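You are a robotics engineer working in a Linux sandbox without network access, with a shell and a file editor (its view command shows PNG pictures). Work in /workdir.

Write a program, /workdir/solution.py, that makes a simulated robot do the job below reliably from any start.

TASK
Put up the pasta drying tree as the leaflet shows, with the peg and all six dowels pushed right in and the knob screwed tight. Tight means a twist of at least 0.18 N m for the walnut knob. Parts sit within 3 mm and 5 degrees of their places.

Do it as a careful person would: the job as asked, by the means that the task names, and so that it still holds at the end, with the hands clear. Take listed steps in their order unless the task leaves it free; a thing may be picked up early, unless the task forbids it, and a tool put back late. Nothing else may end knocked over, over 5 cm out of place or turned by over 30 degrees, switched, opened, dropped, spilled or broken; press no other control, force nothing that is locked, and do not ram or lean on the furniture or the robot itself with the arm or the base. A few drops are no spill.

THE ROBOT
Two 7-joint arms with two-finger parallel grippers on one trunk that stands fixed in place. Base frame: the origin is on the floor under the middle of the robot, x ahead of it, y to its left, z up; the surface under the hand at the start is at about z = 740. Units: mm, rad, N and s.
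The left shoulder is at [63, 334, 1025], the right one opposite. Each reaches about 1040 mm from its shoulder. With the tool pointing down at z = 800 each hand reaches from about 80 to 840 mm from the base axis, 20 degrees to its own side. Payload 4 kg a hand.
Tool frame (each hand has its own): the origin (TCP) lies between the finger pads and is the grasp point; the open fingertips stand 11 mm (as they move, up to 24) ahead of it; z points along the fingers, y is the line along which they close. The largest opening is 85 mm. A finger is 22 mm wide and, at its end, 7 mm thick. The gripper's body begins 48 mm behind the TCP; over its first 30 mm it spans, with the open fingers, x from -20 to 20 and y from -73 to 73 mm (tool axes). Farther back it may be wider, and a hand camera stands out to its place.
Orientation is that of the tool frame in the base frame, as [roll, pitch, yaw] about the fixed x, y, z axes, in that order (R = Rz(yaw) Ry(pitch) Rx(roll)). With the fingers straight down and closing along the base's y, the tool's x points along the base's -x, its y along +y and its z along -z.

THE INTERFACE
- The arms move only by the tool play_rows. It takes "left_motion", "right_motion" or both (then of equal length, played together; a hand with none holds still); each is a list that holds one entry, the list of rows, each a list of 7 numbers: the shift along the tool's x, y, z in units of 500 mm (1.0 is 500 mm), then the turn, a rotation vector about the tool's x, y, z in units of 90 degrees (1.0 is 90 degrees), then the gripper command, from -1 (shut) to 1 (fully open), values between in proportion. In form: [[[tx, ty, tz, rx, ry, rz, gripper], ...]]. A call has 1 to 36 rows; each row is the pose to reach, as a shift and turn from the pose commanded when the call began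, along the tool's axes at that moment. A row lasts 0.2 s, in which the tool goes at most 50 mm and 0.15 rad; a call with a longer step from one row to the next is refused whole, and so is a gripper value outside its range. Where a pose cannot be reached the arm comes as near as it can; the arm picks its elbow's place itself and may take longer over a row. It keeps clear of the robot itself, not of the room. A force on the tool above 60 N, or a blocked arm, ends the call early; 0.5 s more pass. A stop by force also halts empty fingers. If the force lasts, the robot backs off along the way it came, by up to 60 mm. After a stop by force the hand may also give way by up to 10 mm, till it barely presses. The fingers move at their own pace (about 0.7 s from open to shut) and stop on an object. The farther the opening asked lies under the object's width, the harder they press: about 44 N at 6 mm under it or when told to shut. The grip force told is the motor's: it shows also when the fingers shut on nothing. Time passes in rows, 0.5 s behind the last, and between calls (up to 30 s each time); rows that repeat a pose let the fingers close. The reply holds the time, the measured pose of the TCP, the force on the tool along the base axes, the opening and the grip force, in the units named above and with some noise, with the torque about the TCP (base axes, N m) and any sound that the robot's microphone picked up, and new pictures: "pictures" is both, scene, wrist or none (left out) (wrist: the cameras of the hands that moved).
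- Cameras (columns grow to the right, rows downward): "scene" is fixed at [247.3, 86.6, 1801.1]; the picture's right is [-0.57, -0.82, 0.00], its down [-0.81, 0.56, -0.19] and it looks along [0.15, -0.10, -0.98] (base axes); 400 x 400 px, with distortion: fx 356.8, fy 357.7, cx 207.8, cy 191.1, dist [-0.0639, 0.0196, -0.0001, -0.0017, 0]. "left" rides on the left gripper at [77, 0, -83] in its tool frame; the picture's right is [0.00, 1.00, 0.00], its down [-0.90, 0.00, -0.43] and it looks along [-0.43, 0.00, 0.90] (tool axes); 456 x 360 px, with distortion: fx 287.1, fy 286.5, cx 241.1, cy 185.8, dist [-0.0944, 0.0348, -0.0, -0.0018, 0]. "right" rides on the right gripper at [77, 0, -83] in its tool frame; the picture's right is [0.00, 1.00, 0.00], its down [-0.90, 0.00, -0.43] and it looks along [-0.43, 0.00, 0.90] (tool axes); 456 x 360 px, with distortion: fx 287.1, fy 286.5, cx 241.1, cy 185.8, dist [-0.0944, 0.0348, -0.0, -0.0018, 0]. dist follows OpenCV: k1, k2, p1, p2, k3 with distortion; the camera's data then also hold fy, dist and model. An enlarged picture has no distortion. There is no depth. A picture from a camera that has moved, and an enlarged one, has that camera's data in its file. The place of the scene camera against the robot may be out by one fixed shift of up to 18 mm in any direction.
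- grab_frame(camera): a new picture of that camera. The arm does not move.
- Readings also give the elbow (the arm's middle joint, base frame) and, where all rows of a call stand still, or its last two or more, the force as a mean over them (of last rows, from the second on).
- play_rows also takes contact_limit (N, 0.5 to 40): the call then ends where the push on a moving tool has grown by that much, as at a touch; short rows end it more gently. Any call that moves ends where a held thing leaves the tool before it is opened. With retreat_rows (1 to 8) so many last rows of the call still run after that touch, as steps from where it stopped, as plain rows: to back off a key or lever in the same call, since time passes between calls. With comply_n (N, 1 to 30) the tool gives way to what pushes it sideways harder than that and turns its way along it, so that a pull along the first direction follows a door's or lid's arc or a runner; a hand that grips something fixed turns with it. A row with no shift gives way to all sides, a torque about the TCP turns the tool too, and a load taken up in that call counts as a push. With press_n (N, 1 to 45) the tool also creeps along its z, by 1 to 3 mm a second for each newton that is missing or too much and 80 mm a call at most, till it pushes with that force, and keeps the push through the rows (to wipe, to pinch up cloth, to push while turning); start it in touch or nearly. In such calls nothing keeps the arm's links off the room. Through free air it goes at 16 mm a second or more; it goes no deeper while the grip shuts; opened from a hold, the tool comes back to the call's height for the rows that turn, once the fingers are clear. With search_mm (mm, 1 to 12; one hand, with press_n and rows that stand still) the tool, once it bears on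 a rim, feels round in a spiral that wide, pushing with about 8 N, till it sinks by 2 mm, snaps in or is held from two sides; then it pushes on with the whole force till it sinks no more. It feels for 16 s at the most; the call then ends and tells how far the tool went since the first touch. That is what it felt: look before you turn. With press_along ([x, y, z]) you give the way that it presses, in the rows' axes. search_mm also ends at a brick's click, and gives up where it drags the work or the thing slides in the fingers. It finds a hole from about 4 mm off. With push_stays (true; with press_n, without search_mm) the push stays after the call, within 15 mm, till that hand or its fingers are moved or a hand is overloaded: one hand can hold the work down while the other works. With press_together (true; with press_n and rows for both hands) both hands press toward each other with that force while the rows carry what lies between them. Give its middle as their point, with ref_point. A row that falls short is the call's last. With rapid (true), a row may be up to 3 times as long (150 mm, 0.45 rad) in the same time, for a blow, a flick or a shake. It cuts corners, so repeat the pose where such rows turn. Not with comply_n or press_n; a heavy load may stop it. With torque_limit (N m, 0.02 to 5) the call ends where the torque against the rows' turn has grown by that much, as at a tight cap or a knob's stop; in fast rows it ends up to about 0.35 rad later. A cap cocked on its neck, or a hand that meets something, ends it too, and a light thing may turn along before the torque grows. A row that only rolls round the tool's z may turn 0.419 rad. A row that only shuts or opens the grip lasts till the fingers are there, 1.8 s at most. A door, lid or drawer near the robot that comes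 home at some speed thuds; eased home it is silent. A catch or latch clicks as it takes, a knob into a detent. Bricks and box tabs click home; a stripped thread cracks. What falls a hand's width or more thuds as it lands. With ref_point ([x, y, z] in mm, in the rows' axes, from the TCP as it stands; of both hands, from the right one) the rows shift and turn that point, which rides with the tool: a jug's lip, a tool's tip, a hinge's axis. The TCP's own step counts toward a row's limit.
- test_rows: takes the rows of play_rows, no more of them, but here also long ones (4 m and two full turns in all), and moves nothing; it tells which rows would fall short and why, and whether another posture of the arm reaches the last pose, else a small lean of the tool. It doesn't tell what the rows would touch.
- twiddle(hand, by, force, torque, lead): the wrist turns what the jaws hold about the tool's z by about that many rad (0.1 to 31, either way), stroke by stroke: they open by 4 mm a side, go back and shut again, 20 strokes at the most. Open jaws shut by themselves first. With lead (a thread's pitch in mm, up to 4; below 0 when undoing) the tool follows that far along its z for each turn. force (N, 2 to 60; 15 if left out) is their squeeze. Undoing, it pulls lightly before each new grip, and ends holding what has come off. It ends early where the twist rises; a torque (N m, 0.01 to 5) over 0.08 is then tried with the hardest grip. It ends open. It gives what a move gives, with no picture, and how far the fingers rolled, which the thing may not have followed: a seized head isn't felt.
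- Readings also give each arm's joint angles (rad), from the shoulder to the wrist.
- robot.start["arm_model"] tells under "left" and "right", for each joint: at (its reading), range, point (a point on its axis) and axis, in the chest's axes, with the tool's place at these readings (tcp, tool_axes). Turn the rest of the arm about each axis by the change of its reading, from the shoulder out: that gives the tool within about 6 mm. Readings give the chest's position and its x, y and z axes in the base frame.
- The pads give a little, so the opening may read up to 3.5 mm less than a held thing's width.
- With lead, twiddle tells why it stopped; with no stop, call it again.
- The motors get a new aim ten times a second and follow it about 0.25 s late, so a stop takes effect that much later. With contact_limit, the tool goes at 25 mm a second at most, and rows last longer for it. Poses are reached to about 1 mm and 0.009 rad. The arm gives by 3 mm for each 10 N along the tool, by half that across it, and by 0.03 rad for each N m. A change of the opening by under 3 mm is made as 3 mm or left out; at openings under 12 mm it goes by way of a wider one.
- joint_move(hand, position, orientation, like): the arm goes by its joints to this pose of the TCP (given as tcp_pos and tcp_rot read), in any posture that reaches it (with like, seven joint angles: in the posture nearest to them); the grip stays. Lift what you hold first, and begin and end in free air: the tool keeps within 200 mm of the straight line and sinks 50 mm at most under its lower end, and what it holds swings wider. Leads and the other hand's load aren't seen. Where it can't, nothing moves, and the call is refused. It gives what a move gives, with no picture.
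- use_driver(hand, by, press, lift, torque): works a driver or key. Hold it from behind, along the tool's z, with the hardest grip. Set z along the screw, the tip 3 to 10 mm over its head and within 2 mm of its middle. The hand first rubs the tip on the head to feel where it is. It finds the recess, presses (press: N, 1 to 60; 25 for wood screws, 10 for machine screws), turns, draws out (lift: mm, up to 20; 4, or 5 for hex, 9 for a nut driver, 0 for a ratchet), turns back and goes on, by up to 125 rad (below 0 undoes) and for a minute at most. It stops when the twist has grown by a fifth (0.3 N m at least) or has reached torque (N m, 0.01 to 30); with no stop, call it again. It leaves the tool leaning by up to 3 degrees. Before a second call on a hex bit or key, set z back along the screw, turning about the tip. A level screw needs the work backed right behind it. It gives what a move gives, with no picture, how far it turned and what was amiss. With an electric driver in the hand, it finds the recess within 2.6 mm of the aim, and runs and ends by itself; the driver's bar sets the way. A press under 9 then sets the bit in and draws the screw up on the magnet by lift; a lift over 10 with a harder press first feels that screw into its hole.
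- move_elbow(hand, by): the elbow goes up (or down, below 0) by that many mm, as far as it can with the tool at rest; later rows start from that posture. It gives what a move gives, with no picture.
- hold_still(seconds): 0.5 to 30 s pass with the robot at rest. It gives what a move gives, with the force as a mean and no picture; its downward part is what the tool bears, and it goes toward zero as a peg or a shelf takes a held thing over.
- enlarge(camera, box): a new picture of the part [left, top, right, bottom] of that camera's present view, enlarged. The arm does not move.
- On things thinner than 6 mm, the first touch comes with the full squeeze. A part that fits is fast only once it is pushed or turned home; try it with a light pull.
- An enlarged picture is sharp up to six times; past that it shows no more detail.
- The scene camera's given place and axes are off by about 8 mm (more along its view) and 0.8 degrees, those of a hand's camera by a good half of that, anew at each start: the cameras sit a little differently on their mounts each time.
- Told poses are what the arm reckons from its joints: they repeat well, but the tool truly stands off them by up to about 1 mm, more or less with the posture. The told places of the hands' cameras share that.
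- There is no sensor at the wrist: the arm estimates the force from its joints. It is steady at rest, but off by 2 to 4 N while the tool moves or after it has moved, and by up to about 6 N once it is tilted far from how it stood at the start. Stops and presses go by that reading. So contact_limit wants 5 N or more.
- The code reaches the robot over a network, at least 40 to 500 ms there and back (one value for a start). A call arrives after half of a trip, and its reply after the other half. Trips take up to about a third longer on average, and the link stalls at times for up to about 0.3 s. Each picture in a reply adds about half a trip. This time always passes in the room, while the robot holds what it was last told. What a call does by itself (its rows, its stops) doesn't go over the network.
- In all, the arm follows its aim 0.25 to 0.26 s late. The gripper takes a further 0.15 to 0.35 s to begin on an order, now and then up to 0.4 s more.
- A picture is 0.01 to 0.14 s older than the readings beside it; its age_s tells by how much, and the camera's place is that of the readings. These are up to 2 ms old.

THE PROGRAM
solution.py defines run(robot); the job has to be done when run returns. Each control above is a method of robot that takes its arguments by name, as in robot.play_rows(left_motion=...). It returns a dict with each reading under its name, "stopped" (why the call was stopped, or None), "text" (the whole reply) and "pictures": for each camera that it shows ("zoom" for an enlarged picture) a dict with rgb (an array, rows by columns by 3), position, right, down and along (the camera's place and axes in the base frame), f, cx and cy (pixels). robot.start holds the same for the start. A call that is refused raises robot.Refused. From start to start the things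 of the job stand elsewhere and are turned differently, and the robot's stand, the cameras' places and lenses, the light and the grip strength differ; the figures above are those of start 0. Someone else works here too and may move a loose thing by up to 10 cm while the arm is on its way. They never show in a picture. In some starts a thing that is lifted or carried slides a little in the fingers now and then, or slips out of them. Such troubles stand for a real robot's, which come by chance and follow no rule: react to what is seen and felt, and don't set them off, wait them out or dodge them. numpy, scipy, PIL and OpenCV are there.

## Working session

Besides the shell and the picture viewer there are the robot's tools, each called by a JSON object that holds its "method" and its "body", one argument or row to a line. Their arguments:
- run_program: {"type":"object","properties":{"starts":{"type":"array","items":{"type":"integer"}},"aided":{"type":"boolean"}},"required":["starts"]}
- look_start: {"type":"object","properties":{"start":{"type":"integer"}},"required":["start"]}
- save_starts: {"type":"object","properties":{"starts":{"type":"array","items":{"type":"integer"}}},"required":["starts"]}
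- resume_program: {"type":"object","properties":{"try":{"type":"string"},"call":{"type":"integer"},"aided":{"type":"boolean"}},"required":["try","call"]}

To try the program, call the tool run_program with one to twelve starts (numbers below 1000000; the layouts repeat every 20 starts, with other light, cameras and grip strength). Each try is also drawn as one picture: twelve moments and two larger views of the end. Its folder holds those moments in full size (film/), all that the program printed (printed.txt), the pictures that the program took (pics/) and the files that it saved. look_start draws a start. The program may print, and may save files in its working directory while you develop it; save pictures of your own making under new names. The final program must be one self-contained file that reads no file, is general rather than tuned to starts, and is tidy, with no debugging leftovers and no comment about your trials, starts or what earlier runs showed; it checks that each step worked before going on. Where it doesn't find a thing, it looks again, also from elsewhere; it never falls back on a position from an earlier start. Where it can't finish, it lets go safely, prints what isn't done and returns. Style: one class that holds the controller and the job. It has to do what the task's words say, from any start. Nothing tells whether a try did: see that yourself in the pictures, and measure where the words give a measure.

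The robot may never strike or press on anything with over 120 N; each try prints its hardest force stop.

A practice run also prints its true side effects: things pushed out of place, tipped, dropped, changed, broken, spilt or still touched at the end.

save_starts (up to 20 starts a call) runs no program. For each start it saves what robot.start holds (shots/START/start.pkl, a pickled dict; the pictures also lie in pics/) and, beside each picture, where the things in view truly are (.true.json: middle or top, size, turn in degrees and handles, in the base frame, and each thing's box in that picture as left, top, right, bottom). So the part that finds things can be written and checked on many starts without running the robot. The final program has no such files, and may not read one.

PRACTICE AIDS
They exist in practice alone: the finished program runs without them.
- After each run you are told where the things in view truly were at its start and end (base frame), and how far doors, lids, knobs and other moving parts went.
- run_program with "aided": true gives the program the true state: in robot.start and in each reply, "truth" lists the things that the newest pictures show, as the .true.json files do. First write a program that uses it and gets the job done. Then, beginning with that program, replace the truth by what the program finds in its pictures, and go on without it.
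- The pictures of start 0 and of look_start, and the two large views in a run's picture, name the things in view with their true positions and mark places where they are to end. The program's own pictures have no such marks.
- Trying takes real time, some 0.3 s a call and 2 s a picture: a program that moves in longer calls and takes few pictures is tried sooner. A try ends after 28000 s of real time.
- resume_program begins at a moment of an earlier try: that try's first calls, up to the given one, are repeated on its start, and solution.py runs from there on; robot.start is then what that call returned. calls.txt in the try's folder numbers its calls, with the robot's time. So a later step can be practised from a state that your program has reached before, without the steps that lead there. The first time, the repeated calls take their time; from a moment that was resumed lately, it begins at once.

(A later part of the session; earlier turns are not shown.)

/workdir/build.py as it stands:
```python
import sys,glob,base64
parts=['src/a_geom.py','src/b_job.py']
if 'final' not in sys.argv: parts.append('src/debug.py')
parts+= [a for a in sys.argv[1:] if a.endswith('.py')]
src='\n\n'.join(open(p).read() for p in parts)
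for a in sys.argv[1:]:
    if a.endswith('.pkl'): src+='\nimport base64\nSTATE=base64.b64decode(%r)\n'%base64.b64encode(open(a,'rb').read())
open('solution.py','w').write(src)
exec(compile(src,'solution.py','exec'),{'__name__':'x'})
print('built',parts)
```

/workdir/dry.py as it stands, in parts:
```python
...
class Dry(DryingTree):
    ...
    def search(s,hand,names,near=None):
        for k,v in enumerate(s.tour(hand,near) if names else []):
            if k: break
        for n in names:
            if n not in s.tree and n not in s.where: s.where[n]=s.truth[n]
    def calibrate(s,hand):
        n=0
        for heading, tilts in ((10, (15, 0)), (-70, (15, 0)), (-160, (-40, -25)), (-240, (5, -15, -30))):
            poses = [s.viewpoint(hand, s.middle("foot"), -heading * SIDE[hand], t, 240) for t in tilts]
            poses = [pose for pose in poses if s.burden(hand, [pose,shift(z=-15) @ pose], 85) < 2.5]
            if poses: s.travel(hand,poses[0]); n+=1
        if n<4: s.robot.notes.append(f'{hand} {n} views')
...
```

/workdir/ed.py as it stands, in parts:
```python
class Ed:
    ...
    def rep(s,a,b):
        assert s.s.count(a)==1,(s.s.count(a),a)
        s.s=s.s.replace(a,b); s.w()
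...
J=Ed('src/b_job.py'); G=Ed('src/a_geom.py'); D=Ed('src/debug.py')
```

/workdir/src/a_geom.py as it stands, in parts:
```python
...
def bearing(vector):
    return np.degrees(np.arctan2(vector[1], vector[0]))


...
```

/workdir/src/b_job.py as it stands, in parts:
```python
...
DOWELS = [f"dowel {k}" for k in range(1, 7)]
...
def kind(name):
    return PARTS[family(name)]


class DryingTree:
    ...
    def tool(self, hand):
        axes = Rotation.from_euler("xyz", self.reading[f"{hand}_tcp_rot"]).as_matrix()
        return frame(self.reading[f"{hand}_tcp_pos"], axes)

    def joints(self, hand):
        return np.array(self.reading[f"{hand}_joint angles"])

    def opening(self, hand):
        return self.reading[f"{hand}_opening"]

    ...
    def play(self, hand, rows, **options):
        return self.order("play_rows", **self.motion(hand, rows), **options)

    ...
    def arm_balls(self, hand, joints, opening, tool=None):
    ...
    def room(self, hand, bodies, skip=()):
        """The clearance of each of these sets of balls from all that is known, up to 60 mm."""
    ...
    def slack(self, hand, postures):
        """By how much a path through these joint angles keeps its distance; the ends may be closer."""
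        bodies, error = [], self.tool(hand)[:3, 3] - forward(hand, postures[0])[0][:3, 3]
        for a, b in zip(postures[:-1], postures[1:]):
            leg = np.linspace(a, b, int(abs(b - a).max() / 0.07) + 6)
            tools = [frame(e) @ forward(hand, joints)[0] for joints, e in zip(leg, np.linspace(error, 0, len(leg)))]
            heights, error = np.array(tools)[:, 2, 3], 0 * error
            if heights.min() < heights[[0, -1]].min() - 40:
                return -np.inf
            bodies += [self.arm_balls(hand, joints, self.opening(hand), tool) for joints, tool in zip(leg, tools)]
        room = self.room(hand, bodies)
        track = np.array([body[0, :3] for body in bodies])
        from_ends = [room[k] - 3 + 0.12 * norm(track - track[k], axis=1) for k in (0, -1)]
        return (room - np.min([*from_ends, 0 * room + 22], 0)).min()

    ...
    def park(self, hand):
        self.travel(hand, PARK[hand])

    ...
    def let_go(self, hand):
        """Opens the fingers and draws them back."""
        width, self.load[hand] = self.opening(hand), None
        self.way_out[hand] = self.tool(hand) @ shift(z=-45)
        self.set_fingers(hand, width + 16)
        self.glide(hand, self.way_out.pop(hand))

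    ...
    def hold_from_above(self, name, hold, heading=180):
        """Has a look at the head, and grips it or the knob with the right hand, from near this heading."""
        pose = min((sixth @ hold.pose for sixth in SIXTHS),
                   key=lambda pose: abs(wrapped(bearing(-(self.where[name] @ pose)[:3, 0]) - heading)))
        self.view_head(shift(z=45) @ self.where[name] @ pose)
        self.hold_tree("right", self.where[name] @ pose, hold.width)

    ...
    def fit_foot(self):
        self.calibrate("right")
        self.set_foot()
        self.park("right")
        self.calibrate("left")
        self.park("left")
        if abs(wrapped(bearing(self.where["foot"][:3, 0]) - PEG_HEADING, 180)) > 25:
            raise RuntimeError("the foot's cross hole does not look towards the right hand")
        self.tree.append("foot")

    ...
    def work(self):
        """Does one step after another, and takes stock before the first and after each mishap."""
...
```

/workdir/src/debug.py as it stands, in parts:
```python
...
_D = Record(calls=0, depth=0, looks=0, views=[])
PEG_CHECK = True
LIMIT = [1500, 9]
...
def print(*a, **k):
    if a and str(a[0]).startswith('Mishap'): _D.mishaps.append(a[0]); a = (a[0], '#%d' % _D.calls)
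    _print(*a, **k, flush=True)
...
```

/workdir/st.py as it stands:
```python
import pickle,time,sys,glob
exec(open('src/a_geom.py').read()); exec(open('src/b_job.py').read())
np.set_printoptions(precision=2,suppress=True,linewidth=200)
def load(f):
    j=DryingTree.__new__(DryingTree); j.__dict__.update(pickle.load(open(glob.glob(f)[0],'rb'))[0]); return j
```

```bash
cd /workdir && cat dry.py | head -120; cat dryall.sh; nproc
```

```text
"""kinematic dry run on true layouts"""
from st import *
import json,re,io,contextlib
def layout(s):
    T={}
    for f in glob.glob(f'shots/{s}/pics/*true.json'):
        for t in json.load(open(f))['things']: T[(t['name'],tuple(t['centre']))]=t
    return list(T.values())
class Fake:
    class Refused(Exception): pass
    def __init__(r,s):
        r.start=pickle.load(open(f'shots/{s}/start.pkl','rb')); r.r={k:v for k,v in r.start.items() if k!='pictures'}; r.width={'left':0,'right':0}; r.notes=[]; r.n=0; r.cost=0
    def put(r,h,T,q):
        r.r=dict(r.r); r.r[h+'_tcp_pos']=T[:3,3].tolist(); r.r[h+'_tcp_rot']=Rotation.from_matrix(T[:3,:3]).as_euler('xyz').tolist(); r.r[h+'_joint angles']=list(q); r.r['stopped']=None; r.r[h+'_gripper_force']=39
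    def joint_move(r,hand,position,orientation,like):
        r.n+=1; r.put(hand,frame(position,Rotation.from_euler('xyz',orientation).as_matrix()),like); return r.r
    def play_rows(r,**a):
        r.n+=1
        for h in SIDE:
            if h+'_motion' in a:
                row=np.array(a[h+'_motion'][0][-1]); T=r.job.tool(h)@twist(row[:6]*([500]*3+[np.pi/2]*3)); q=r.job.joints(h)
                opts=[j for sw in range(-15,80,5) for j,e in inverse(h,T,sw) if (abs(j)<JOINT_RANGE).all()]
                if not opts: r.notes.append(f'{h} unreachable {T[:3,3].round()}')
                else:
                    q2=min(opts,key=lambda j:norm(j-q))
                    if abs(q2-q).max()>1.3: r.notes.append(f'{h} jump {abs(q2-q).max():.1f} at {T[:3,3].round()}')
                    q=q2
                r.put(h,T,q); r.r[h+'_opening']=max((row[6]+1)*42.5,r.width[h] if row[6]==-1 else 0)
        return r.r
    def twiddle(r,**a): r.r=dict(r.r,stopped='torque asked',right_opening=38); return r.r
class Dry(DryingTree):
    def look(s,hand,points=None): s.robot.n+=2; return Record(hand=hand,tool=s.tool(hand))
    def refit(s,*a,**k): return 1
    def study(s,*a): return set()
    def measure(s,*a): return True
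    def coloured(s,*a): return True
    def find_tree(s): pass
    def search(s,hand,names,near=None):
        for k,v in enumerate(s.tour(hand,near) if names else []):
            if k: break
        for n in names:
            if n not in s.tree and n not in s.where: s.where[n]=s.truth[n]
    def calibrate(s,hand):
        n=0
        for heading, tilts in ((10, (15, 0)), (-70, (15, 0)), (-160, (-40, -25)), (-240, (5, -15, -30))):
            poses = [s.viewpoint(hand, s.middle("foot"), -heading * SIDE[hand], t, 240) for t in tilts]
            poses = [pose for pose in poses if s.burden(hand, [pose,shift(z=-15) @ pose], 85) < 2.5]
            if poses: s.travel(hand,poses[0]); n+=1
        if n<4: s.robot.notes.append(f'{hand} {n} views')
    def take(s,hand,name,hold):
        s.robot.width[hand]=hold.width; ok=super().take(hand,name,hold)
        if hold.toll: s.robot.notes.append(f'{name} toll')
        return ok
    def relay(s,hand,name,*a): s.robot.notes.append('relay '+name); super().relay(hand,name,*a)
    def hold_tree(s,hand,pose,width): s.robot.width[hand]=width; super().hold_tree(hand,pose,width)
    def push_by_end(s,j): s.robot.width['left']=0; super().push_by_end(j)
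    def squeeze(s,*a): return np.array([s.tool(h)[:3,3] for h in SIDE])
    def squeeze_in(s,*a): return True
    def dowel_depth(s,j):
        j.n=getattr(j,'n',0)+1; return 10 if j.n==1 and len(s.tree) in (6,11) else 19
    def routes(s,hand,pose):
        for r in super().routes(hand,pose):
            s.last=r; yield r
    def travel(s,hand,pose):
        q=s.joints(hand); s.last=None; sl=None
        r=next(s.routes(hand,pose),None)
        if r is not None:
            sl=s.slack(hand,[q]+[j for _,j in r])
            if sl<0: s.robot.notes.append(f'{hand} slack {sl:.0f} to {pose[:3,3].round()} ({len(s.tree)})')
        super().travel(hand,pose)
def make(s,flip,cls=Dry):
    r=Fake(s); j=cls(r); r.job=j; j.truth={}; k=0; rng=np.random.default_rng(s); leaf=None
    for t in layout(s):
        n=t['name'].split()[-1]; at=shift(*t['centre'][:2],TABLE); y=t['yaw']
        if n=='foot': j.truth[n]=at@turn('z',y+90)
        if n in('head','knob'): j.truth[n]=at@turn('z',y+30)
        if n=='post': j.truth[n]=at@turn('z',y+180*(flip&1))@PARTS['post'].lies[0]
        if n=='peg': j.truth[n]=at@turn('z',y+90+180*(flip>>1))@PARTS['peg'].lies[0]
        if n=='rest':
            j.truth[n]=at@turn('z',y+90)
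            for k in range(6): j.truth[f'dowel {k+1}']=j.truth[n]@shift(0,34*k-85,16)@PARTS['dowel'].lies[0]
        if n=='leaflet': leaf=at@turn('z',y+90)
    leaf=shift(850,0,TABLE) if leaf is None else leaf
    edge=moved(leaf,[(-96,y,0) for y in range(-210,211,12)])
    j.backdrop=cKDTree([(x+.45*h,y,TABLE+h) for x,y,_ in edge for h in range(0,290,12)])
    return j
if __name__=='__main__':
    for a in sys.argv[2:]:
        t=time.time(); j=make(int(a),int(sys.argv[1])); o=io.StringIO()
        with contextlib.redirect_stdout(o): j.work()
        print(a,'%.0fs'%(time.time()-t),j.robot.n,j.where['foot'][:2,3].round(),' | '.join(dict.fromkeys(o.getvalue().strip().split('\n'))),list(dict.fromkeys(j.robot.notes)),flush=True)
export OMP_NUM_THREADS=1 OPENBLAS_NUM_THREADS=1
python3 dry.py $1 $(seq $2 2 $3) > d_a.txt 2>&1 &
python3 dry.py $1 $(seq $(($2+1)) 2 $3) > d_b.txt 2>&1; wait; cat d_a.txt d_b.txt | sort -n | sed 's/The tree is up./OK/; s/, dowel [0-9]//g' | cut -c1-260
2
```

```bash
cd /workdir && ls runs | tail -30 | tr '\n' ' '; ls runs/034_start22; for d in runs/034_* runs/036_*; do echo -n "$d: "; grep -a "depth peg" $d/log.txt | awk '{printf "%s ",$3}'; grep -ac nudge_peg $d/log.txt; done
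```

```text
032_start9 033_start12 033_start15 033_start16 033_start17 033_start19 033_start2 033_start3 033_start6 033_start7 033_start8 034_start20 034_start21 034_start22 034_start23 034_start24 034_start25 034_start26 034_start27 034_start28 034_start29 034_start30 034_start31 035_start31 036_start21 036_start22 036_start24 036_start25 036_start29 036_start31 calls.txt
film
film.png
log.txt
o023.jpg
o026.jpg
o029.jpg
o032.jpg
o036.jpg
o039.jpg
o042.jpg
o045.jpg
o050.jpg
o054.jpg
o061.jpg
o066.jpg
o072.jpg
o076.jpg
o086.jpg
o092.jpg
o097.jpg
o109.jpg
o115.jpg
o124.jpg
o132.jpg
o140.jpg
o148.jpg
o156.jpg
o164.jpg
o210.jpg
o213.jpg
o216.jpg
o221.jpg
o225.jpg
o232.jpg
o237.jpg
o244.jpg
o248.jpg
o252.jpg
o258.jpg
o269.jpg
o274.jpg
o282.jpg
o286.jpg
o293.jpg
o305.jpg
o311.jpg
o329.jpg
o336.jpg
o347.jpg
o355.jpg
o359.jpg
o370.jpg
o381.jpg
o387.jpg
o406.jpg
o412.jpg
o426.jpg
o432.jpg
o446.jpg
o473.jpg
o476.jpg
o479.jpg
o484.jpg
o487.jpg
o490.jpg
o497.jpg
o503.jpg
o509.jpg
o524.jpg
o527.jpg
o534.jpg
o545.jpg
o554.jpg
o558.jpg
o568.jpg
o579.jpg
o585.jpg
o603.jpg
o610.jpg
o621.jpg
o629.jpg
o633.jpg
o640.jpg
o652.jpg
o659.jpg
o670.jpg
o678.jpg
o682.jpg
o689.jpg
o701.jpg
o708.jpg
o719.jpg
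o727.jpg
o731.jpg
o737.jpg
o750.jpg
pics
printed.txt
solution.py
state_020_fit_foot.pkl
state_032_set_foot.pkl
state_046_fit_post.pkl
state_068_fit_peg.pkl
state_109_fit_head.pkl
state_217_fit_head.pkl
state_239_fit_knob.pkl
state_269_fit_dowel.pkl
state_331_fit_dowel.pkl
state_494_fit_dowel.pkl
state_529_fit_dowel.pkl
state_605_fit_dowel.pkl
state_654_fit_dowel.pkl
state_703_fit_dowel.pkl
state_756_end.pkl
runs/034_start20: 39.2 39.3 0
runs/034_start21: 39.2 39.6 0
runs/034_start22: 41.5 39.8 0
runs/034_start23: 39.9 39.7 0
runs/034_start24: 40.0 39.7 0
runs/034_start25: 39.4 39.6 0
runs/034_start26: 40.0 39.3 0
runs/034_start27: 40.0 39.7 0
runs/034_start28: 38.4 38.8 38.9 38.9 39.4 0
runs/034_start29: 40.2 39.7 0
runs/034_start30: 39.8 38.9 0
runs/034_start31: 41.2 39.1 0
runs/036_start21: 39.9 39.7 0
runs/036_start22: 39.7 39.9 0
runs/036_start24: 40.1 39.6 38.9 0
runs/036_start25: 39.3 39.4 38.2 0
runs/036_start29: 39.5 39.6 0
runs/036_start31: 39.4 39.2 0
```

```bash
cd /workdir && tail -40 runs/036_start25/printed.txt | cut -c1-250; ls runs/036_start25 | grep -v '^o[0-9]'; grep -a -n "fit_peg" -A60 runs/036_start25/log.txt | cut -c1-200 | head -75
```

```text
calls 677 t 1757.9 tree ['foot', 'post', 'peg', 'head', 'knob', 'dowel 5', 'dowel 3', 'dowel 2', 'dowel 1', 'dowel 6', 'dowel 4']
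Mishap: the hands were stopped: stopped in row 6 (right hand): the arm was blocked; the commanded pose is now the measured one. #378
Error? no: final peg depth 38.2 #677
calls.txt
film
film.png
log.txt
pics
printed.txt
solution.py
state_020_fit_foot.pkl
state_034_set_foot.pkl
state_067_fit_post.pkl
state_089_fit_peg.pkl
state_127_fit_head.pkl
state_153_fit_knob.pkl
state_180_fit_dowel.pkl
state_247_fit_dowel.pkl
state_316_fit_dowel.pkl
state_426_fit_dowel.pkl
state_463_fit_dowel.pkl
state_531_fit_dowel.pkl
state_600_fit_dowel.pkl
state_671_end.pkl
101:> fit_peg() #89
102-  > bring(right, peg, 8) #89
103-    > pick(right, peg, .., ..) #89
104-      #90 r play [538.2, -46.7, 908.0] F[1.1, 1.0, 4.9] T[-0.86, 0.06, 0.0] op 36.0/0 
105-      > travel(right, [ 424.8 -305.2  828.7]) #90
106-      fit #93 peg True score 0.76 at [ 405.9 -285.2  748.1] moved [ 1.1 -5.7  0. ] rot [-0.1 -0.1  1.3]
107-      fit #93 peg True score 0.76 at [ 406.  -285.3  748.2] moved [ 0.1 -0.1  0.1] rot [-0.1 -0.   0. ]
108-      #94 r play [426.9, -310.2, 814.2] F[0.1, -0.9, 3.5] T[-0.38, -0.05, 0.12] op 36.0/0 
109-      #95 r play [426.9, -310.4, 768.8] F[1.2, -1.5, 3.0] T[-0.08, 0.13, 0.04] op 36.0/0 {'contact_limit': 8.0}
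110-      fit #97 peg True score 0.86 at [ 406.  -285.2  748.1] moved [ 0.   0.1 -0.1] rot [-0.1 -0.1 -0. ]
111-      #98 r play [427.0, -310.5, 768.9] F[1.2, -1.4, 2.8] T[-0.08, 0.12, 0.03] op 16.0/39 
112-      #99 r play [426.6, -310.3, 799.3] F[1.3, -0.4, 1.8] T[-0.12, 0.11, -0.06] op 16.0/39 
113-    > travel(right, [561.3 -96.  808.1]) #99
114-  > hold_post(115.25365855296006) #100
115-    #101 l play [290.2, 420.4, 1129.9] F[0.0, 0.3, 0.8] T[-0.24, -0.08, -0.09] op 46.4/0 
116-    > travel(left, [523.4  64.1 869.9]) #101
117-    fit #105 foot True score 0.88 at [517.7  -3.4 766.1] moved [-0.1 -0.2 -0.2] rot [-0.3 -0.1 -0.2]
118-    > hold_tree(left, [518.5   8.1 849.1], 22) #105
119-      #106 l play [521.2, 40.2, 861.2] F[0.0, -1.0, -0.7] T[-0.34, 0.0, -0.09] op 46.4/0 
120-      #107 l play [518.9, 8.9, 848.8] F[0.0, -1.3, -1.4] T[-0.39, 0.03, -0.25] op 46.4/0 {'contact_limit': 8.0}
121-      #108 l play [518.7, 8.8, 849.0] F[0.0, -1.2, -1.3] T[-0.3, -0.02, -0.26] op 22.0/39 
122-  > push_in(.., (11, 16, 22), 12) #108
123-    > line_up(..) #108
124-      #109 r play [554.7, -82.7, 808.7] F[1.4, -0.3, 1.7] T[-0.19, 0.23, 0.02] op 16.0/38 
125-      fit #111 peg True score 0.65 at [541.1 -52.5 787.7] moved [-0.2  0.3 -0.2] rot [-0.1 -0.1  0.2]
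126-      fit #111 peg False score 0.64 at [541.1 -52.5 787.7] moved [0. 0. 0.] rot [-0. -0. -0.]
127-      fit #111 foot True score 0.71 at [518.1  -3.4 766.2] moved [0.4 0.  0.1] rot [ 0.2  0.  -0. ]
128-      #112 r play [554.8, -82.8, 808.7] F[1.4, -0.3, 1.7] T[-0.19, 0.22, 0.01] op 16.0/39 
129-    #113 r play [534.6, -39.6, 807.5] F[1.8, -4.3, 1.2] T[0.02, 0.04, -0.14] op 16.0/39 {'contact_limit': 15.0}
130-    #114 r play [534.4, -39.1, 807.6] F[4.4, -9.6, 1.5] T[0.0, 0.02, -0.1] op 16.0/39 {'press_n': 11.0}
131-    fit #116 peg True score 0.55 at [521.3  -8.9 786.7] moved [ 0.2 -0.3  0.1] rot [-0.1 -0.  -0. ]
132-    fit #116 peg False score 0.54 at [521.3  -8.9 786.7] moved [0. 0. 0.] rot [-0.  0. -0.]
133-    fit #116 foot True score 0.79 at [518.   -2.7 766. ] moved [-0.1  0.8 -0.3] rot [-0.1 -0.   0.3]
134-    depth peg 39.3
135-    #117 r play [534.7, -38.9, 807.5] F[3.0, -5.9, 1.4] T[-0.01, 0.01, -0.15] op 16.0/39 {'press_n': 6.0}
136-    > let_go(right) #117
137-      #118 r play [534.7, -38.9, 807.5] F[1.5, -1.5, 1.2] T[0.08, 0.07, -0.17] op 32.0/0 
138-      #119 r play [542.7, -57.2, 846.7] F[1.4, -0.3, 2.0] T[-0.19, 0.13, -0.22] op 32.0/0 
139-  > let_go(left) #119
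140-    #120 l play [518.4, 8.6, 849.1] F[0.4, -1.4, -1.1] T[-0.28, -0.05, -0.35] op 38.0/0 
141-    #121 l play [522.4, 51.7, 865.0] F[1.8, -2.8, 0.2] T[0.07, 0.01, -0.48] op 38.0/0 
142-  > travel(left, [ 290.  420. 1130.]) #121
143-    #123 l join [289.9, 420.2, 1249.8] F[1.6, -0.6, 0.8] T[-0.15, 0.3, -0.03] op 38.0/0 {'like': [-2.54, 0.16, -2.42, 1.3, 0.12, 1.96, 1.21], 'got': [-2.37, 0.16, -2.18, 1.28, 0.14, 1.96, 1.28]}
144-  > peg_depth(..) #124
145-    > travel(right, [502.5 -83.3 906.2]) #124
146-    fit #127 foot True score 0.84 at [518.2  -2.8 765.9] moved [ 0.2 -0.2 -0. ] rot [ 0.2  0.  -0.2]
147-    fit #127 peg True score 0.78 at [521.   -9.4 786.9] moved [ 0.1 -0.6 -0. ] rot [ 0.8  0.3 -0.7]
148-    depth peg 39.4
149-> fit_head() #127
150-  > bring(right, head, 20, 38) #127
151-    > pick(right, head, .., ..) #127
152-      #128 r play [503.0, -83.6, 906.1] F[0.6, 0.9, 1.8] T[-0.31, 0.2, 0.09] op 78.4/0 
153-      > travel(right, [342.7  83.6 825.9]) #128
154-      fit #133 head True score 0.75 at [343.3  76.7 753.4] moved [ 0.6 -6.8  0.4] rot [ -0.    0.  -55.7]
155-      fit #133 head True score 0.75 at [343.3  76.7 753.4] moved [-0.  0.  0.] rot [ 0.  0. -0.]
156-      #134 r play [342.8, 76.6, 811.0] F[-0.2, 0.4, 0.4] T[-0.14, -0.02, -0.02] op 78.4/0 
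157-      #135 r play [344.0, 76.3, 766.7] F[1.1, -0.3, 2.0] T[0.06, 0.11, 0.05] op 78.4/0 {'contact_limit': 8.0}
158-      fit #137 head True score 0.84 at [343.5  76.6 753.2] moved [ 0.2 -0.1 -0.2] rot [ 0.  -0.   0.1]
159-      #138 r play [343.1, 76.8, 765.8] F[0.0, 0.4, 2.3] T[-0.01, -0.08, 0.07] op 78.4/0 
160-      #139 r play [343.1, 76.8, 766.0] F[-0.3, 0.2, 2.1] T[0.03, -0.13, 0.06] op 58.0/39 
161-      #140 r play [343.9, 76.9, 796.4] F[-0.8, 0.0, 0.7] T[-0.1, -0.1, -0.14] op 58.0/39 
```

```bash
cd /workdir && cp -r src src_bak_036 && python3 - <<'E'
from ed import *
D.rep("PEG_CHECK = True","PEG_CHECK = False")
J.rep('''        """By how much a path through these joint angles keeps its distance; the ends may be closer."""''',
'''        """By how much a path through these joint angles keeps its distance; the ends may be closer, but the
        last must be free."""''')
J.rep('''        return (room - np.min([*from_ends, 0 * room + 22], 0)).min()''',
'''        return (room - np.min([*from_ends, 0 * room + 22], 0)).min() if room[-1] > -2 else -np.inf''')
J.rep('''        self.calibrate("left")
        self.park("left")''','''        self.calibrate("left")
        self.search("left", ["rest", *DOWELS])
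        self.park("left")''')
E
cat ed.py; python3 - <<'E'
import re
s=open('/workdir/dry.py').read()
s=s.replace("""            if sl<0: s.robot""","""            gr=s.room(hand,[s.arm_balls(hand,r[-1][1],s.opening(hand))])[0]
            if gr<4: s.robot.notes.append(f'{hand} goal room {gr:.0f} in {sys._getframe(1).f_code.co_name}')
            if sl<0: s.robot""")
open('/workdir/dry.py','w').write(s)
E
cat st.py; python3 build.py; head -c 1500 shots/0/pics/000_scene.true.json
```

```text
class Ed:
    def __init__(s,f): s.f=f; s.s=open(f).read()
    def sub(s,start,end,new):
        a=s.s.index(start); b=s.s.index(end,a) if end else len(s.s)
        s.s=s.s[:a]+new+s.s[b:]; s.w()
    def rep(s,a,b):
        assert s.s.count(a)==1,(s.s.count(a),a)
        s.s=s.s.replace(a,b); s.w()
    def w(s): open(s.f,'w').write(s.s)
J=Ed('src/b_job.py'); G=Ed('src/a_geom.py'); D=Ed('src/debug.py')
import pickle,time,sys,glob
exec(open('src/a_geom.py').read()); exec(open('src/b_job.py').read())
np.set_printoptions(precision=2,suppress=True,linewidth=200)
def load(f):
    j=DryingTree.__new__(DryingTree); j.__dict__.update(pickle.load(open(glob.glob(f)[0],'rb'))[0]); return j
built ['src/a_geom.py', 'src/b_job.py', 'src/debug.py']
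{"time_s": 0.0, "things": [{"name": "marble foot", "centre": [521.0, -22.0, 773.0], "size": [160.0, 160.0, 66.0], "yaw": -9.0, "tilt": 0, "foot_top_z": [740.0, 806.0], "box": [161, 137, 213, 188]}, {"name": "beech post", "centre": [633.0, -284.0, 751.0], "size": [25.0, 22.0, 228.0], "yaw": 9.0, "tilt": 90, "foot_top_z": [740.0, 762.0], "box": [208, 68, 260, 117]}, {"name": "walnut peg", "centre": [473.0, -151.0, 748.0], "size": [16.0, 62.0, 16.0], "yaw": -90.0, "tilt": 0, "foot_top_z": [740.0, 756.0], "box": [224, 145, 237, 163]}, {"name": "walnut head", "centre": [390.0, -310.0, 753.0], "size": [67.0, 58.0, 26.0], "yaw": 130.0, "tilt": 0, "foot_top_z": [740.0, 766.0], "box": [276, 135, 298, 157]}, {"name": "beech dowel", "centre": [351.0, 300.0, 761.0], "size": [150.0, 10.0, 10.0], "yaw": 5.0, "tilt": 6, "foot_top_z": [755.0, 766.0], "box": [111, 249, 121, 258]}, {"name": "beech dowel", "centre": [354.0, 266.0, 761.0], "size": [150.0, 10.0, 10.0], "yaw": 5.0, "tilt": 6, "foot_top_z": [755.0, 766.0], "box": [120, 241, 142, 268]}, {"name": "beech dowel", "centre": [357.0, 233.0, 761.0], "size": [150.0, 10.0, 10.0], "yaw": 5.0, "tilt": 6, "foot_top_z": [755.0, 766.0], "box": [129, 234, 162, 276]}, {"name": "beech dowel", "centre": [360.0, 199.0, 761.0], "size": [150.0, 10.0, 10.0], "yaw": 5.0, "tilt": 6, "foot_top_z": [755.0, 766.0], "box": [138, 227, 172, 268]}, {"name": "beech dowel", "centre": [363.0, 165.0, 761.0], "size": [150.0, 10.0, 10.0], "yaw": 5.0, "tilt": 6, "foot_t
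```

```bash
cd /workdir && (timeout 570 bash dryall.sh 1 0 11)
```

```text
0 60s 423 [521. -22.] OK []
1 61s 426 [450.  19.] OK []
2 15s 394 [380. -53.] OK ['post toll']
3 109s 436 [425. -25.] OK ['right slack -4 to [432. -39. 941.] (1)']
4 56s 425 [515.   5.] OK []
5 52s 417 [517.  -3.] OK ['post toll']
6 42s 450 [485. -55.] OK ['relay head', 'relay peg']
7 83s 433 [507.  45.] OK ['left jump 2.7 at [ 429.  334. 1110.]']
8 73s 438 [461. -31.] OK ['left jump 2.2 at [ 458.  292. 1110.]', 'relay peg']
9 46s 433 [485.  35.] OK ['relay peg']
10 49s 417 [515. -25.] OK []
11 76s 411 [500. -39.] OK ['post toll']
```

```bash
cd /workdir && ls runs/034_start20 | grep state; tail -3 runs/034_start20/calls.txt; grep -a "twid" -B3 -A6 runs/034_start20/log.txt | cut -c1-420; cat > e13.py <<'E'
def experiment(job):
    job.hold_from_above("knob", kind("knob").grips[0])
    for k in range(16):
        job.play("right", np.outer([1, 1, 1], [0, 0, 0, 0, 0, 0.015]))
        print('Error? no: roll', round(np.degrees(job.joints("right")[6]), 2), job.reading["right_wrist_torque"][2])
    for k in range(32):
        job.play("right", np.outer([1, 1, 1], [0, 0, 0, 0, 0, -0.015]))
        print('Error? no: back', round(np.degrees(job.joints("right")[6]), 2), job.reading["right_wrist_torque"][2])
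E
python3 build.py e13.py $(ls runs/034_start20/state_*_end.pkl)
```

```text
state_021_fit_foot.pkl
state_035_set_foot.pkl
state_069_fit_post.pkl
state_094_fit_peg.pkl
state_143_fit_head.pkl
state_165_fit_knob.pkl
state_193_fit_dowel.pkl
state_265_fit_dowel.pkl
state_312_fit_dowel.pkl
state_358_fit_dowel.pkl
state_431_fit_dowel.pkl
state_482_fit_dowel.pkl
state_534_end.pkl
532 1350.0 s joint_move
533 1351.8 s play_rows
534 1357.8 s joint_move
  #184 r play [520.0, -18.1, 1018.7] F[0.2, 0.2, 0.2] T[-0.19, -0.1, 0.22] op 30.0/35 {'contact_limit': 6.0} stopped in row 12 (right hand): TOUCH
  depth knob 6.6
  #185 r play [520.1, -17.8, 1018.7] F[0.1, 0.2, 2.4] T[-0.23, -0.09, 0.23] op 30.0/35 {'press_n': 2.0}
  #186 r twid [519.5, -18.4, 1017.1] F[-1.1, -0.1, 0.2] T[0.02, -0.2, 0.13] op 44.8/0 {'by': 12.0, 'force': 15.0, 'torque': 0.27, 'lead': 1.0} fingers rolled: 12.008 strokes: 5
  #187 r twid [519.9, -19.6, 1016.4] F[-1.0, 0.9, 0.2] T[-0.16, -0.23, 0.03] op 44.8/0 {'by': 12.0, 'force': 15.0, 'torque': 0.27, 'lead': 1.0} fingers rolled: 12.008 strokes: 6
  #188 r twid [521.0, -20.0, 1014.9] F[-1.0, 2.1, -0.3] T[-0.37, -0.22, 0.11] op 44.8/0 {'by': 12.0, 'force': 15.0, 'torque': 0.27, 'lead': 1.0} fingers rolled: 12.008 strokes: 6
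  #189 r twid [521.0, -20.3, 1014.5] F[-0.5, 0.9, 0.0] T[-0.2, -0.19, 0.18] op 44.8/0 {'by': 12.0, 'force': 15.0, 'torque': 0.27, 'lead': 1.0} fingers rolled: 1.972 strokes: 3 stopped: the twist at the wrist rose to the torque asked for
  > let_go(right) #189
    #190 r play [521.0, -20.3, 1014.6] F[-0.5, 0.9, -0.1] T[-0.2, -0.17, 0.17] op 60.8/0 
    #191 r play [521.8, -21.9, 1059.6] F[-0.1, 1.1, 0.0] T[-0.27, -0.16, 0.08] op 60.8/0 
  fit #193 head True score 0.83 at [520.3 -19.6 969.2] moved [-0.2 -0.8 -0.1] rot [ 0.  -0.2  0.1]
  fit #193 knob True score 0.76 at [520.2 -19.5 995.6] moved [-0.2  0.1 -0.6] rot [ 0.1 -0.   0. ]
  depth knob 12.6
built ['src/a_geom.py', 'src/b_job.py', 'src/debug.py', 'e13.py']
```

{"method": "resume_program", "body": {
  "try": "034_start20",
  "call": 534,
  "aided": true
}}

```text
start 20: the program ran to its end; ended at 1369 s after 4 calls; force stops 0; side effects: none; picture: runs/037_start20/film.png
truly, at the start (base frame, mm): marble foot middle [521.0, -22.0, 773.0], turned -9.0 degrees; beech post middle [633.0, -284.0, 751.0], turned 9.0 degrees; walnut peg middle [473.0, -151.0, 748.0], turned -90.0 degrees; walnut head middle [390.0, -310.0, 753.0], turned 130.0 degrees; beech dowel middle [351.0, 300.0, 761.0], turned 5.0 degrees; beech dowel middle [354.0, 266.0, 761.0], turned 5.0 degrees; beech dowel middle [357.0, 233.0, 761.0], turned 5.0 degrees; beech dowel middle [360.0, 199.0, 761.0], turned 5.0 degrees; beech dowel middle [363.0, 165.0, 761.0], turned 5.0 degrees; beech dowel middle [365.0, 131.0, 761.0], turned 5.0 degrees; walnut knob middle [381.0, -102.0, 754.0], turned -141.0 degrees; dowel rest middle [358.0, 215.0, 750.0], turned -85.0 degrees
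truly, at the end (base frame, mm): marble foot middle [534.0, -16.0, 773.0], turned 159.0 degrees; beech post middle [535.0, -16.0, 880.0], turned -21.0 degrees; walnut peg middle [537.0, -9.0, 787.0], turned 159.0 degrees; walnut head middle [535.0, -16.0, 969.0], turned 39.0 degrees; beech dowel middle [516.0, -45.0, 771.0], turned 96.0 degrees; beech dowel middle [479.0, -28.0, 771.0], turned 87.0 degrees; beech dowel middle [568.0, 74.0, 960.0], turned 70.0 degrees; beech dowel middle [619.0, -2.0, 970.0], turned 9.0 degrees; beech dowel middle [589.0, -81.0, 968.0], turned -50.0 degrees; beech dowel middle [504.0, -95.0, 967.0], turned -111.0 degrees; walnut knob middle [535.0, -16.0, 996.0], turned -12.0 degrees; leaflet middle [856.0, -99.0, 873.0], turned -109.0 degrees; dowel rest middle [358.0, 217.0, 750.0], turned -85.0 degrees
calls 538 t 1368.4 tree ['foot', 'post', 'peg', 'head', 'knob', 'dowel 6', 'dowel 5', 'dowel 4', 'dowel 3', 'dowel 2', 'dowel 1']
Error RuntimeError('the head is not where it was') [('run', 1876), ('experiment', 1889), ('hold_from_above', 1595), ('view_head', 1603), ('refit_tree', 1096)]
```

```bash
cd /workdir && cat > e13.py <<'E'
def _truth(job, tag):
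    t = job.robot.grab_frame(camera="scene")["truth"]; _D.calls += 1
    t = t["things"] if isinstance(t, dict) else t
    g = {x["name"].split()[-1]: x for x in t}
    print('TRUTH', tag, 't %.0f' % job.reading['t'], *['%s %s %s' % (n, g[n]['centre'], g[n]['yaw']) for n in ('foot', 'post', 'peg', 'head', 'knob') if n in g])
def _after(name):
    f = getattr(DryingTree, name)
    def g(self, *a, **k):
        r = f(self, *a, **k); _truth(self, name); return r
    setattr(DryingTree, name, g)
for _n in ('fit_peg', 'fit_head', 'fit_knob', 'fit_dowel'): _after(_n)
def experiment(job):
    job.work()
    _truth(job, 'end')
    job.hold_from_above("knob", kind("knob").grips[0])
    for sign, count in ((1, 10), (-1, 24)):
        for k in range(count):
            job.play("right", np.outer([1, 1, 1], [0, 0, 0, 0, 0, 0.02 * sign]))
            print('ROLL', sign, round(bearing(job.tool("right")[:3, 0]), 2), job.reading["right_wrist_torque"][2])
        _truth(job, 'rolled')
    job.let_go("right")
E
python3 build.py e13.py
```

```text
built ['src/a_geom.py', 'src/b_job.py', 'src/debug.py', 'e13.py']
```

{"method": "run_program", "body": {
  "starts": [25,20],
  "aided": true
}}

```text
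start 25: the program ran to its end; ended at 1527 s after 599 calls; force stops 0; side effects: none; picture: runs/038_start25/film.png
truly, at the start (base frame, mm): marble foot middle [517.0, -3.0, 773.0], turned 126.0 degrees; beech post middle [507.0, -325.0, 751.0], turned 3.0 degrees; walnut peg middle [406.0, -285.0, 748.0], turned 40.0 degrees; walnut head middle [343.0, 76.0, 753.0], turned -75.0 degrees; beech dowel middle [405.0, 332.0, 761.0], turned -13.0 degrees; beech dowel middle [398.0, 299.0, 761.0], turned -13.0 degrees; beech dowel middle [390.0, 266.0, 761.0], turned -13.0 degrees; beech dowel middle [382.0, 232.0, 761.0], turned -13.0 degrees; beech dowel middle [374.0, 199.0, 761.0], turned -13.0 degrees; beech dowel middle [366.0, 166.0, 761.0], turned -13.0 degrees; walnut knob middle [666.0, -338.0, 754.0], turned -67.0 degrees; dowel rest middle [386.0, 248.0, 750.0], turned -103.0 degrees; leaflet middle [847.0, -114.0, 873.0], turned -81.0 degrees
truly, at the end (base frame, mm): marble foot middle [521.0, 6.0, 773.0], turned -104.0 degrees; beech post middle [521.0, 6.0, 880.0], turned -101.0 degrees; walnut peg middle [528.0, 4.0, 787.0], turned 76.0 degrees; walnut head middle [521.0, 6.0, 969.0], turned 79.0 degrees; beech dowel middle [493.0, 86.0, 969.0], turned 109.0 degrees; beech dowel middle [577.0, 70.0, 970.0], turned 49.0 degrees; beech dowel middle [604.0, -10.0, 969.0], turned -11.0 degrees; beech dowel middle [550.0, -74.0, 969.0], turned -70.0 degrees; beech dowel middle [466.0, -59.0, 968.0], turned -130.0 degrees; beech dowel middle [437.0, 23.0, 969.0], turned 168.0 degrees; walnut knob middle [521.0, 6.0, 996.0], turned 135.0 degrees; leaflet middle [847.0, -114.0, 873.0], turned -81.0 degrees; dowel rest middle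 [386.0, 249.0, 750.0], turned -103.0 degrees
calls 599 t 1526.4 tree ['foot', 'post', 'peg', 'head', 'knob', 'dowel 6', 'dowel 1', 'dowel 2', 'dowel 3', 'dowel 5', 'dowel 4']

start 20: the program ran to its end; ended at 1749 s after 690 calls; force stops 0; side effects: none; picture: runs/038_start20/film.png
truly, at the start (base frame, mm): marble foot middle [521.0, -22.0, 773.0], turned -9.0 degrees; beech post middle [633.0, -284.0, 751.0], turned 9.0 degrees; walnut peg middle [473.0, -151.0, 748.0], turned -90.0 degrees; walnut head middle [390.0, -310.0, 753.0], turned 130.0 degrees; beech dowel middle [351.0, 300.0, 761.0], turned 5.0 degrees; beech dowel middle [354.0, 266.0, 761.0], turned 5.0 degrees; beech dowel middle [357.0, 233.0, 761.0], turned 5.0 degrees; beech dowel middle [360.0, 199.0, 761.0], turned 5.0 degrees; beech dowel middle [363.0, 165.0, 761.0], turned 5.0 degrees; beech dowel middle [365.0, 131.0, 761.0], turned 5.0 degrees; walnut knob middle [381.0, -102.0, 754.0], turned -141.0 degrees; dowel rest middle [358.0, 215.0, 750.0], turned -85.0 degrees
truly, at the end (base frame, mm): marble foot middle [526.0, -12.0, 773.0], turned 77.0 degrees; beech post middle [526.0, -12.0, 880.0], turned -101.0 degrees; walnut peg middle [534.0, -14.0, 787.0], turned 77.0 degrees; walnut head middle [526.0, -12.0, 969.0], turned -41.0 degrees; beech dowel middle [499.0, 68.0, 969.0], turned 109.0 degrees; beech dowel middle [582.0, 52.0, 969.0], turned 49.0 degrees; beech dowel middle [610.0, -26.0, 969.0], turned -9.0 degrees; beech dowel middle [554.0, -93.0, 969.0], turned -71.0 degrees; beech dowel middle [471.0, -77.0, 969.0], turned 49.0 degrees; beech dowel middle [442.0, 2.0, 968.0], turned 171.0 degrees; walnut knob middle [526.0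, -12.0, 996.0], turned 91.0 degrees; leaflet middle [856.0, -99.0, 873.0], turned -109.0 degrees; dowel rest middle [358.0, 216.0, 750.0], turned -85.0 degrees
calls 688 t 1748.8 tree ['foot', 'post', 'peg', 'head', 'knob', 'dowel 6', 'dowel 5', 'dowel 2', 'dowel 1', 'dowel 3', 'dowel 4']
Mishap: the dowel 2 has left the fingers. #327 #688
```

```bash
cd /workdir; for s in 25 20; do grep -a "TRUTH\|depth peg" runs/038_start$s/log.txt | cut -c1-230; grep -a ROLL runs/038_start$s/log.txt | awk '{printf "%s:%s ",$3,$4}'; echo; done
```

```text
    depth peg 39.5
    depth peg 39.6
TRUTH fit_peg t 403 foot [517.0, -1.0, 773.0] -154.0 post [517.0, -1.0, 880.0] -154.0 peg [520.0, -7.0, 787.0] 26.0 head [343.0, 76.0, 753.0] -75.0 knob [666.0, -338.0, 754.0] -67.0
TRUTH fit_head t 461 foot [517.0, -1.0, 773.0] -154.0 post [517.0, -1.0, 880.0] -154.0 peg [520.0, -7.0, 787.0] 26.0 head [517.0, -1.0, 969.0] 25.0 knob [666.0, -338.0, 754.0] -67.0
TRUTH fit_knob t 702 foot [517.0, -1.0, 773.0] -155.0 post [517.0, -1.0, 880.0] -155.0 peg [520.0, -7.0, 787.0] 26.0 head [517.0, -1.0, 969.0] 25.0 knob [517.0, -1.0, 996.0] 70.0
TRUTH fit_dowel t 809 foot [517.0, -1.0, 773.0] -163.0 post [518.0, -1.0, 880.0] -163.0 peg [520.0, -8.0, 787.0] 17.0 head [518.0, -1.0, 969.0] 17.0 knob [518.0, -1.0, 996.0] 62.0
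TRUTH fit_dowel t 963 foot [520.0, -1.0, 773.0] 134.0 post [520.0, 0.0, 880.0] 134.0 peg [515.0, -6.0, 787.0] -46.0 head [520.0, 2.0, 969.0] -45.0 knob [520.0, 2.0, 996.0] 0.0
TRUTH fit_dowel t 1110 foot [520.0, 4.0, 773.0] 76.0 post [521.0, 5.0, 880.0] 76.0 peg [513.0, 6.0, 787.0] -105.0 head [522.0, 5.0, 969.0] -104.0 knob [522.0, 6.0, 996.0] -59.0
TRUTH fit_dowel t 1220 foot [521.0, 5.0, 773.0] 16.0 post [522.0, 5.0, 880.0] 16.0 peg [520.0, 12.0, 787.0] -165.0 head [522.0, 5.0, 969.0] -164.0 knob [522.0, 5.0, 996.0] -119.0
TRUTH fit_dowel t 1332 foot [521.0, 6.0, 773.0] -44.0 post [521.0, 6.0, 880.0] -44.0 peg [527.0, 11.0, 787.0] 135.0 head [521.0, 6.0, 969.0] 136.0 knob [521.0, 6.0, 996.0] -179.0
TRUTH fit_dowel t 1436 foot [521.0, 6.0, 773.0] -104.0 post [521.0, 6.0, 880.0] -104.0 peg [528.0, 4.0, 787.0] 76.0 head [521.0, 6.0, 969.0] 76.0 knob [521.0, 6.0, 996.0] 122.0
TRUTH end t 1451 foot [521.0, 6.0, 773.0] -104.0 post [521.0, 6.0, 880.0] -104.0 peg [528.0, 4.0, 787.0] 76.0 head [521.0, 6.0, 969.0] 76.0 knob [521.0, 6.0, 996.0] 122.0
TRUTH rolled t 1486 foot [521.0, 6.0, 773.0] -104.0 post [521.0, 6.0, 880.0] -107.0 peg [528.0, 4.0, 787.0] 76.0 head [521.0, 6.0, 969.0] 73.0 knob [521.0, 6.0, 996.0] 114.0
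TRUTH rolled t 1523 foot [521.0, 6.0, 773.0] -104.0 post [521.0, 6.0, 880.0] -101.0 peg [528.0, 4.0, 787.0] 76.0 head [521.0, 6.0, 969.0] 79.0 knob [521.0, 6.0, 996.0] 135.0
-14.61:0.09 -15.87:0.08 -16.5:0.29 -17.48:0.49 -18.51:0.56 -19.6:0.55 -20.91:0.54 -21.89:0.53 -23.09:0.53 -24.29:0.51 -23.89:0.0 -22.8:0.03 -21.89:0.04 -20.51:0.06 -19.48:0.02 -18.28:-0.07 -17.19:-0.15 -16.16:-0.17 -15.18:-0.28 -14.21:-0.35 -13.01:-0.42 -12.09:-0.43 -10.6:-0.52 -9.68:-0.48 -8.31:-0.37 -7.28:-0.41 -6.02:-0.46 -4.98:-0.41 -3.61:-0.37 -2.58:-0.4 -1.49:-0.32 -0.4:-0.31 1.09:-0.27 2.18:-0.28 
    depth peg 40.7
    depth peg 39.1
TRUTH fit_peg t 404 foot [521.0, -18.0, 773.0] 25.0 post [521.0, -18.0, 880.0] -155.0 peg [524.0, -24.0, 787.0] 25.0 head [390.0, -310.0, 753.0] 130.0 knob [381.0, -102.0, 754.0] -141.0
TRUTH fit_head t 528 foot [521.0, -18.0, 773.0] 25.0 post [521.0, -18.0, 880.0] -155.0 peg [524.0, -24.0, 787.0] 25.0 head [521.0, -18.0, 969.0] -95.0 knob [381.0, -102.0, 754.0] -141.0
TRUTH fit_knob t 769 foot [522.0, -18.0, 773.0] 24.0 post [521.0, -18.0, 880.0] -155.0 peg [524.0, -24.0, 787.0] 24.0 head [522.0, -18.0, 969.0] -94.0 knob [522.0, -18.0, 996.0] 22.0
TRUTH fit_dowel t 903 foot [522.0, -18.0, 773.0] 15.0 post [523.0, -18.0, 880.0] -165.0 peg [524.0, -24.0, 787.0] 16.0 head [523.0, -18.0, 969.0] -104.0 knob [523.0, -18.0, 996.0] 12.0
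TRUTH fit_dowel t 1218 foot [523.0, -18.0, 773.0] -44.0 post [523.0, -17.0, 880.0] 136.0 peg [518.0, -23.0, 787.0] -44.0 head [523.0, -17.0, 969.0] -164.0 knob [523.0, -17.0, 996.0] -48.0
TRUTH fit_dowel t 1316 foot [523.0, -16.0, 773.0] -104.0 post [524.0, -15.0, 880.0] 76.0 peg [516.0, -14.0, 787.0] -103.0 head [524.0, -14.0, 969.0] 136.0 knob [525.0, -14.0, 996.0] -107.0
TRUTH fit_dowel t 1452 foot [525.0, -13.0, 773.0] -165.0 post [525.0, -13.0, 880.0] 15.0 peg [523.0, -5.0, 787.0] -165.0 head [525.0, -12.0, 969.0] 75.0 knob [525.0, -13.0, 996.0] -168.0
TRUTH fit_dowel t 1565 foot [526.0, -12.0, 773.0] 136.0 post [526.0, -12.0, 880.0] -44.0 peg [531.0, -7.0, 787.0] 136.0 head [526.0, -12.0, 969.0] 16.0 knob [526.0, -12.0, 996.0] 133.0
TRUTH fit_dowel t 1665 foot [526.0, -12.0, 773.0] 76.0 post [526.0, -12.0, 880.0] -104.0 peg [533.0, -14.0, 787.0] 77.0 head [526.0, -12.0, 969.0] -44.0 knob [526.0, -12.0, 996.0] 73.0
TRUTH end t 1679 foot [526.0, -12.0, 773.0] 76.0 post [526.0, -12.0, 880.0] -104.0 peg [533.0, -14.0, 787.0] 77.0 head [526.0, -12.0, 969.0] -44.0 knob [526.0, -12.0, 996.0] 73.0
TRUTH rolled t 1711 foot [526.0, -12.0, 773.0] 76.0 post [526.0, -12.0, 880.0] -107.0 peg [533.0, -14.0, 787.0] 76.0 head [526.0, -12.0, 969.0] -47.0 knob [526.0, -12.0, 996.0] 68.0
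TRUTH rolled t 1745 foot [526.0, -12.0, 773.0] 77.0 post [526.0, -12.0, 880.0] -101.0 peg [534.0, -14.0, 787.0] 77.0 head [526.0, -12.0, 969.0] -41.0 knob [526.0, -12.0, 996.0] 90.0
-14.9:0.25 -15.93:0.23 -16.9:0.42 -17.99:0.43 -18.96:0.4 -20.0:0.48 -20.97:0.51 -22.29:0.57 -23.2:0.6 -24.58:0.65 -24.18:0.23 -22.92:0.18 -21.89:0.15 -20.57:0.19 -19.6:0.21 -18.62:0.04 -17.42:-0.03 -16.39:-0.08 -15.41:-0.07 -14.5:-0.13 -13.41:-0.16 -11.8:-0.19 -10.89:-0.18 -9.68:-0.17 -8.48:-0.13 -7.51:-0.09 -6.19:-0.08 -5.1:-0.04 -3.72:-0.01 -2.58:-0.02 -1.49:0.02 -0.29:-0.04 0.92:-0.05 2.06:0.02 
```

```bash
cd /workdir && python3 build.py final && awk 'length>120{print FILENAME":"FNR": "length": "$0}' src/a_geom.py src/b_job.py; python3 - <<'E'
import ast,re
s=open('solution.py').read(); t=ast.parse(s)
names=set()
for n in ast.walk(t):
    if isinstance(n,(ast.FunctionDef,)): names.add(n.name)
for n in t.body:
    if isinstance(n,ast.Assign):
        for x in n.targets:
            for y in ast.walk(x):
                if isinstance(y,ast.Name): names.add(y.id)
    if isinstance(n,(ast.Import,ast.ImportFrom)):
        for a in n.names: names.add(a.asname or a.name)
for n in sorted(names):
    c=len(re.findall(r'\b'+n+r'\b',s))
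    if c<2: print(n,c)
E
python3 -m pyflakes solution.py 2>&1 | head
```

```text
built ['src/a_geom.py', 'src/b_job.py']
src/a_geom.py:551: 122:                  doubles=[end @ slide @ s for end in (EYE, shift(z=190) @ FLIP) for slide in SLIDES for s in SIXTHS[:3]]),
src/b_job.py:328: 121:                 filled = [material(view, part.colour, -1)[drawn(view, placed(part.shape, guess.pose))] for view in views]
src/b_job.py:600: 121:                 cost, opening = min((self.burden(hand, [tool, shift(z=60) @ tool], hold.width + play, [name]) + 6 / play,
src/b_job.py:687: 121:             score = self.refit(load.name, view, 2 * IN_FINGERS, pivot, starts, least=max(score + 0.1, GOOD_FIT)) or score
src/b_job.py:776: 121:         view = self.look(joint.hand, moved(hole, [(x, y, z) for x in (-24, 24) for y in (-24, 24) for z in (-back, 30)]))
src/b_job.py:913: 121:         cost = np.clip(away - 50, 0, None) + 0.2 * norm(spots - here[:2, 3], axis=1) + 3 * np.clip(210 - behind, 0, None)
__init__ 1
ball_gap 1
fit_dowel 1
fit_foot 1
fit_head 1
fit_knob 1
fit_peg 1
fit_post 1
run 1
python3.13: No module named pyflakes
```

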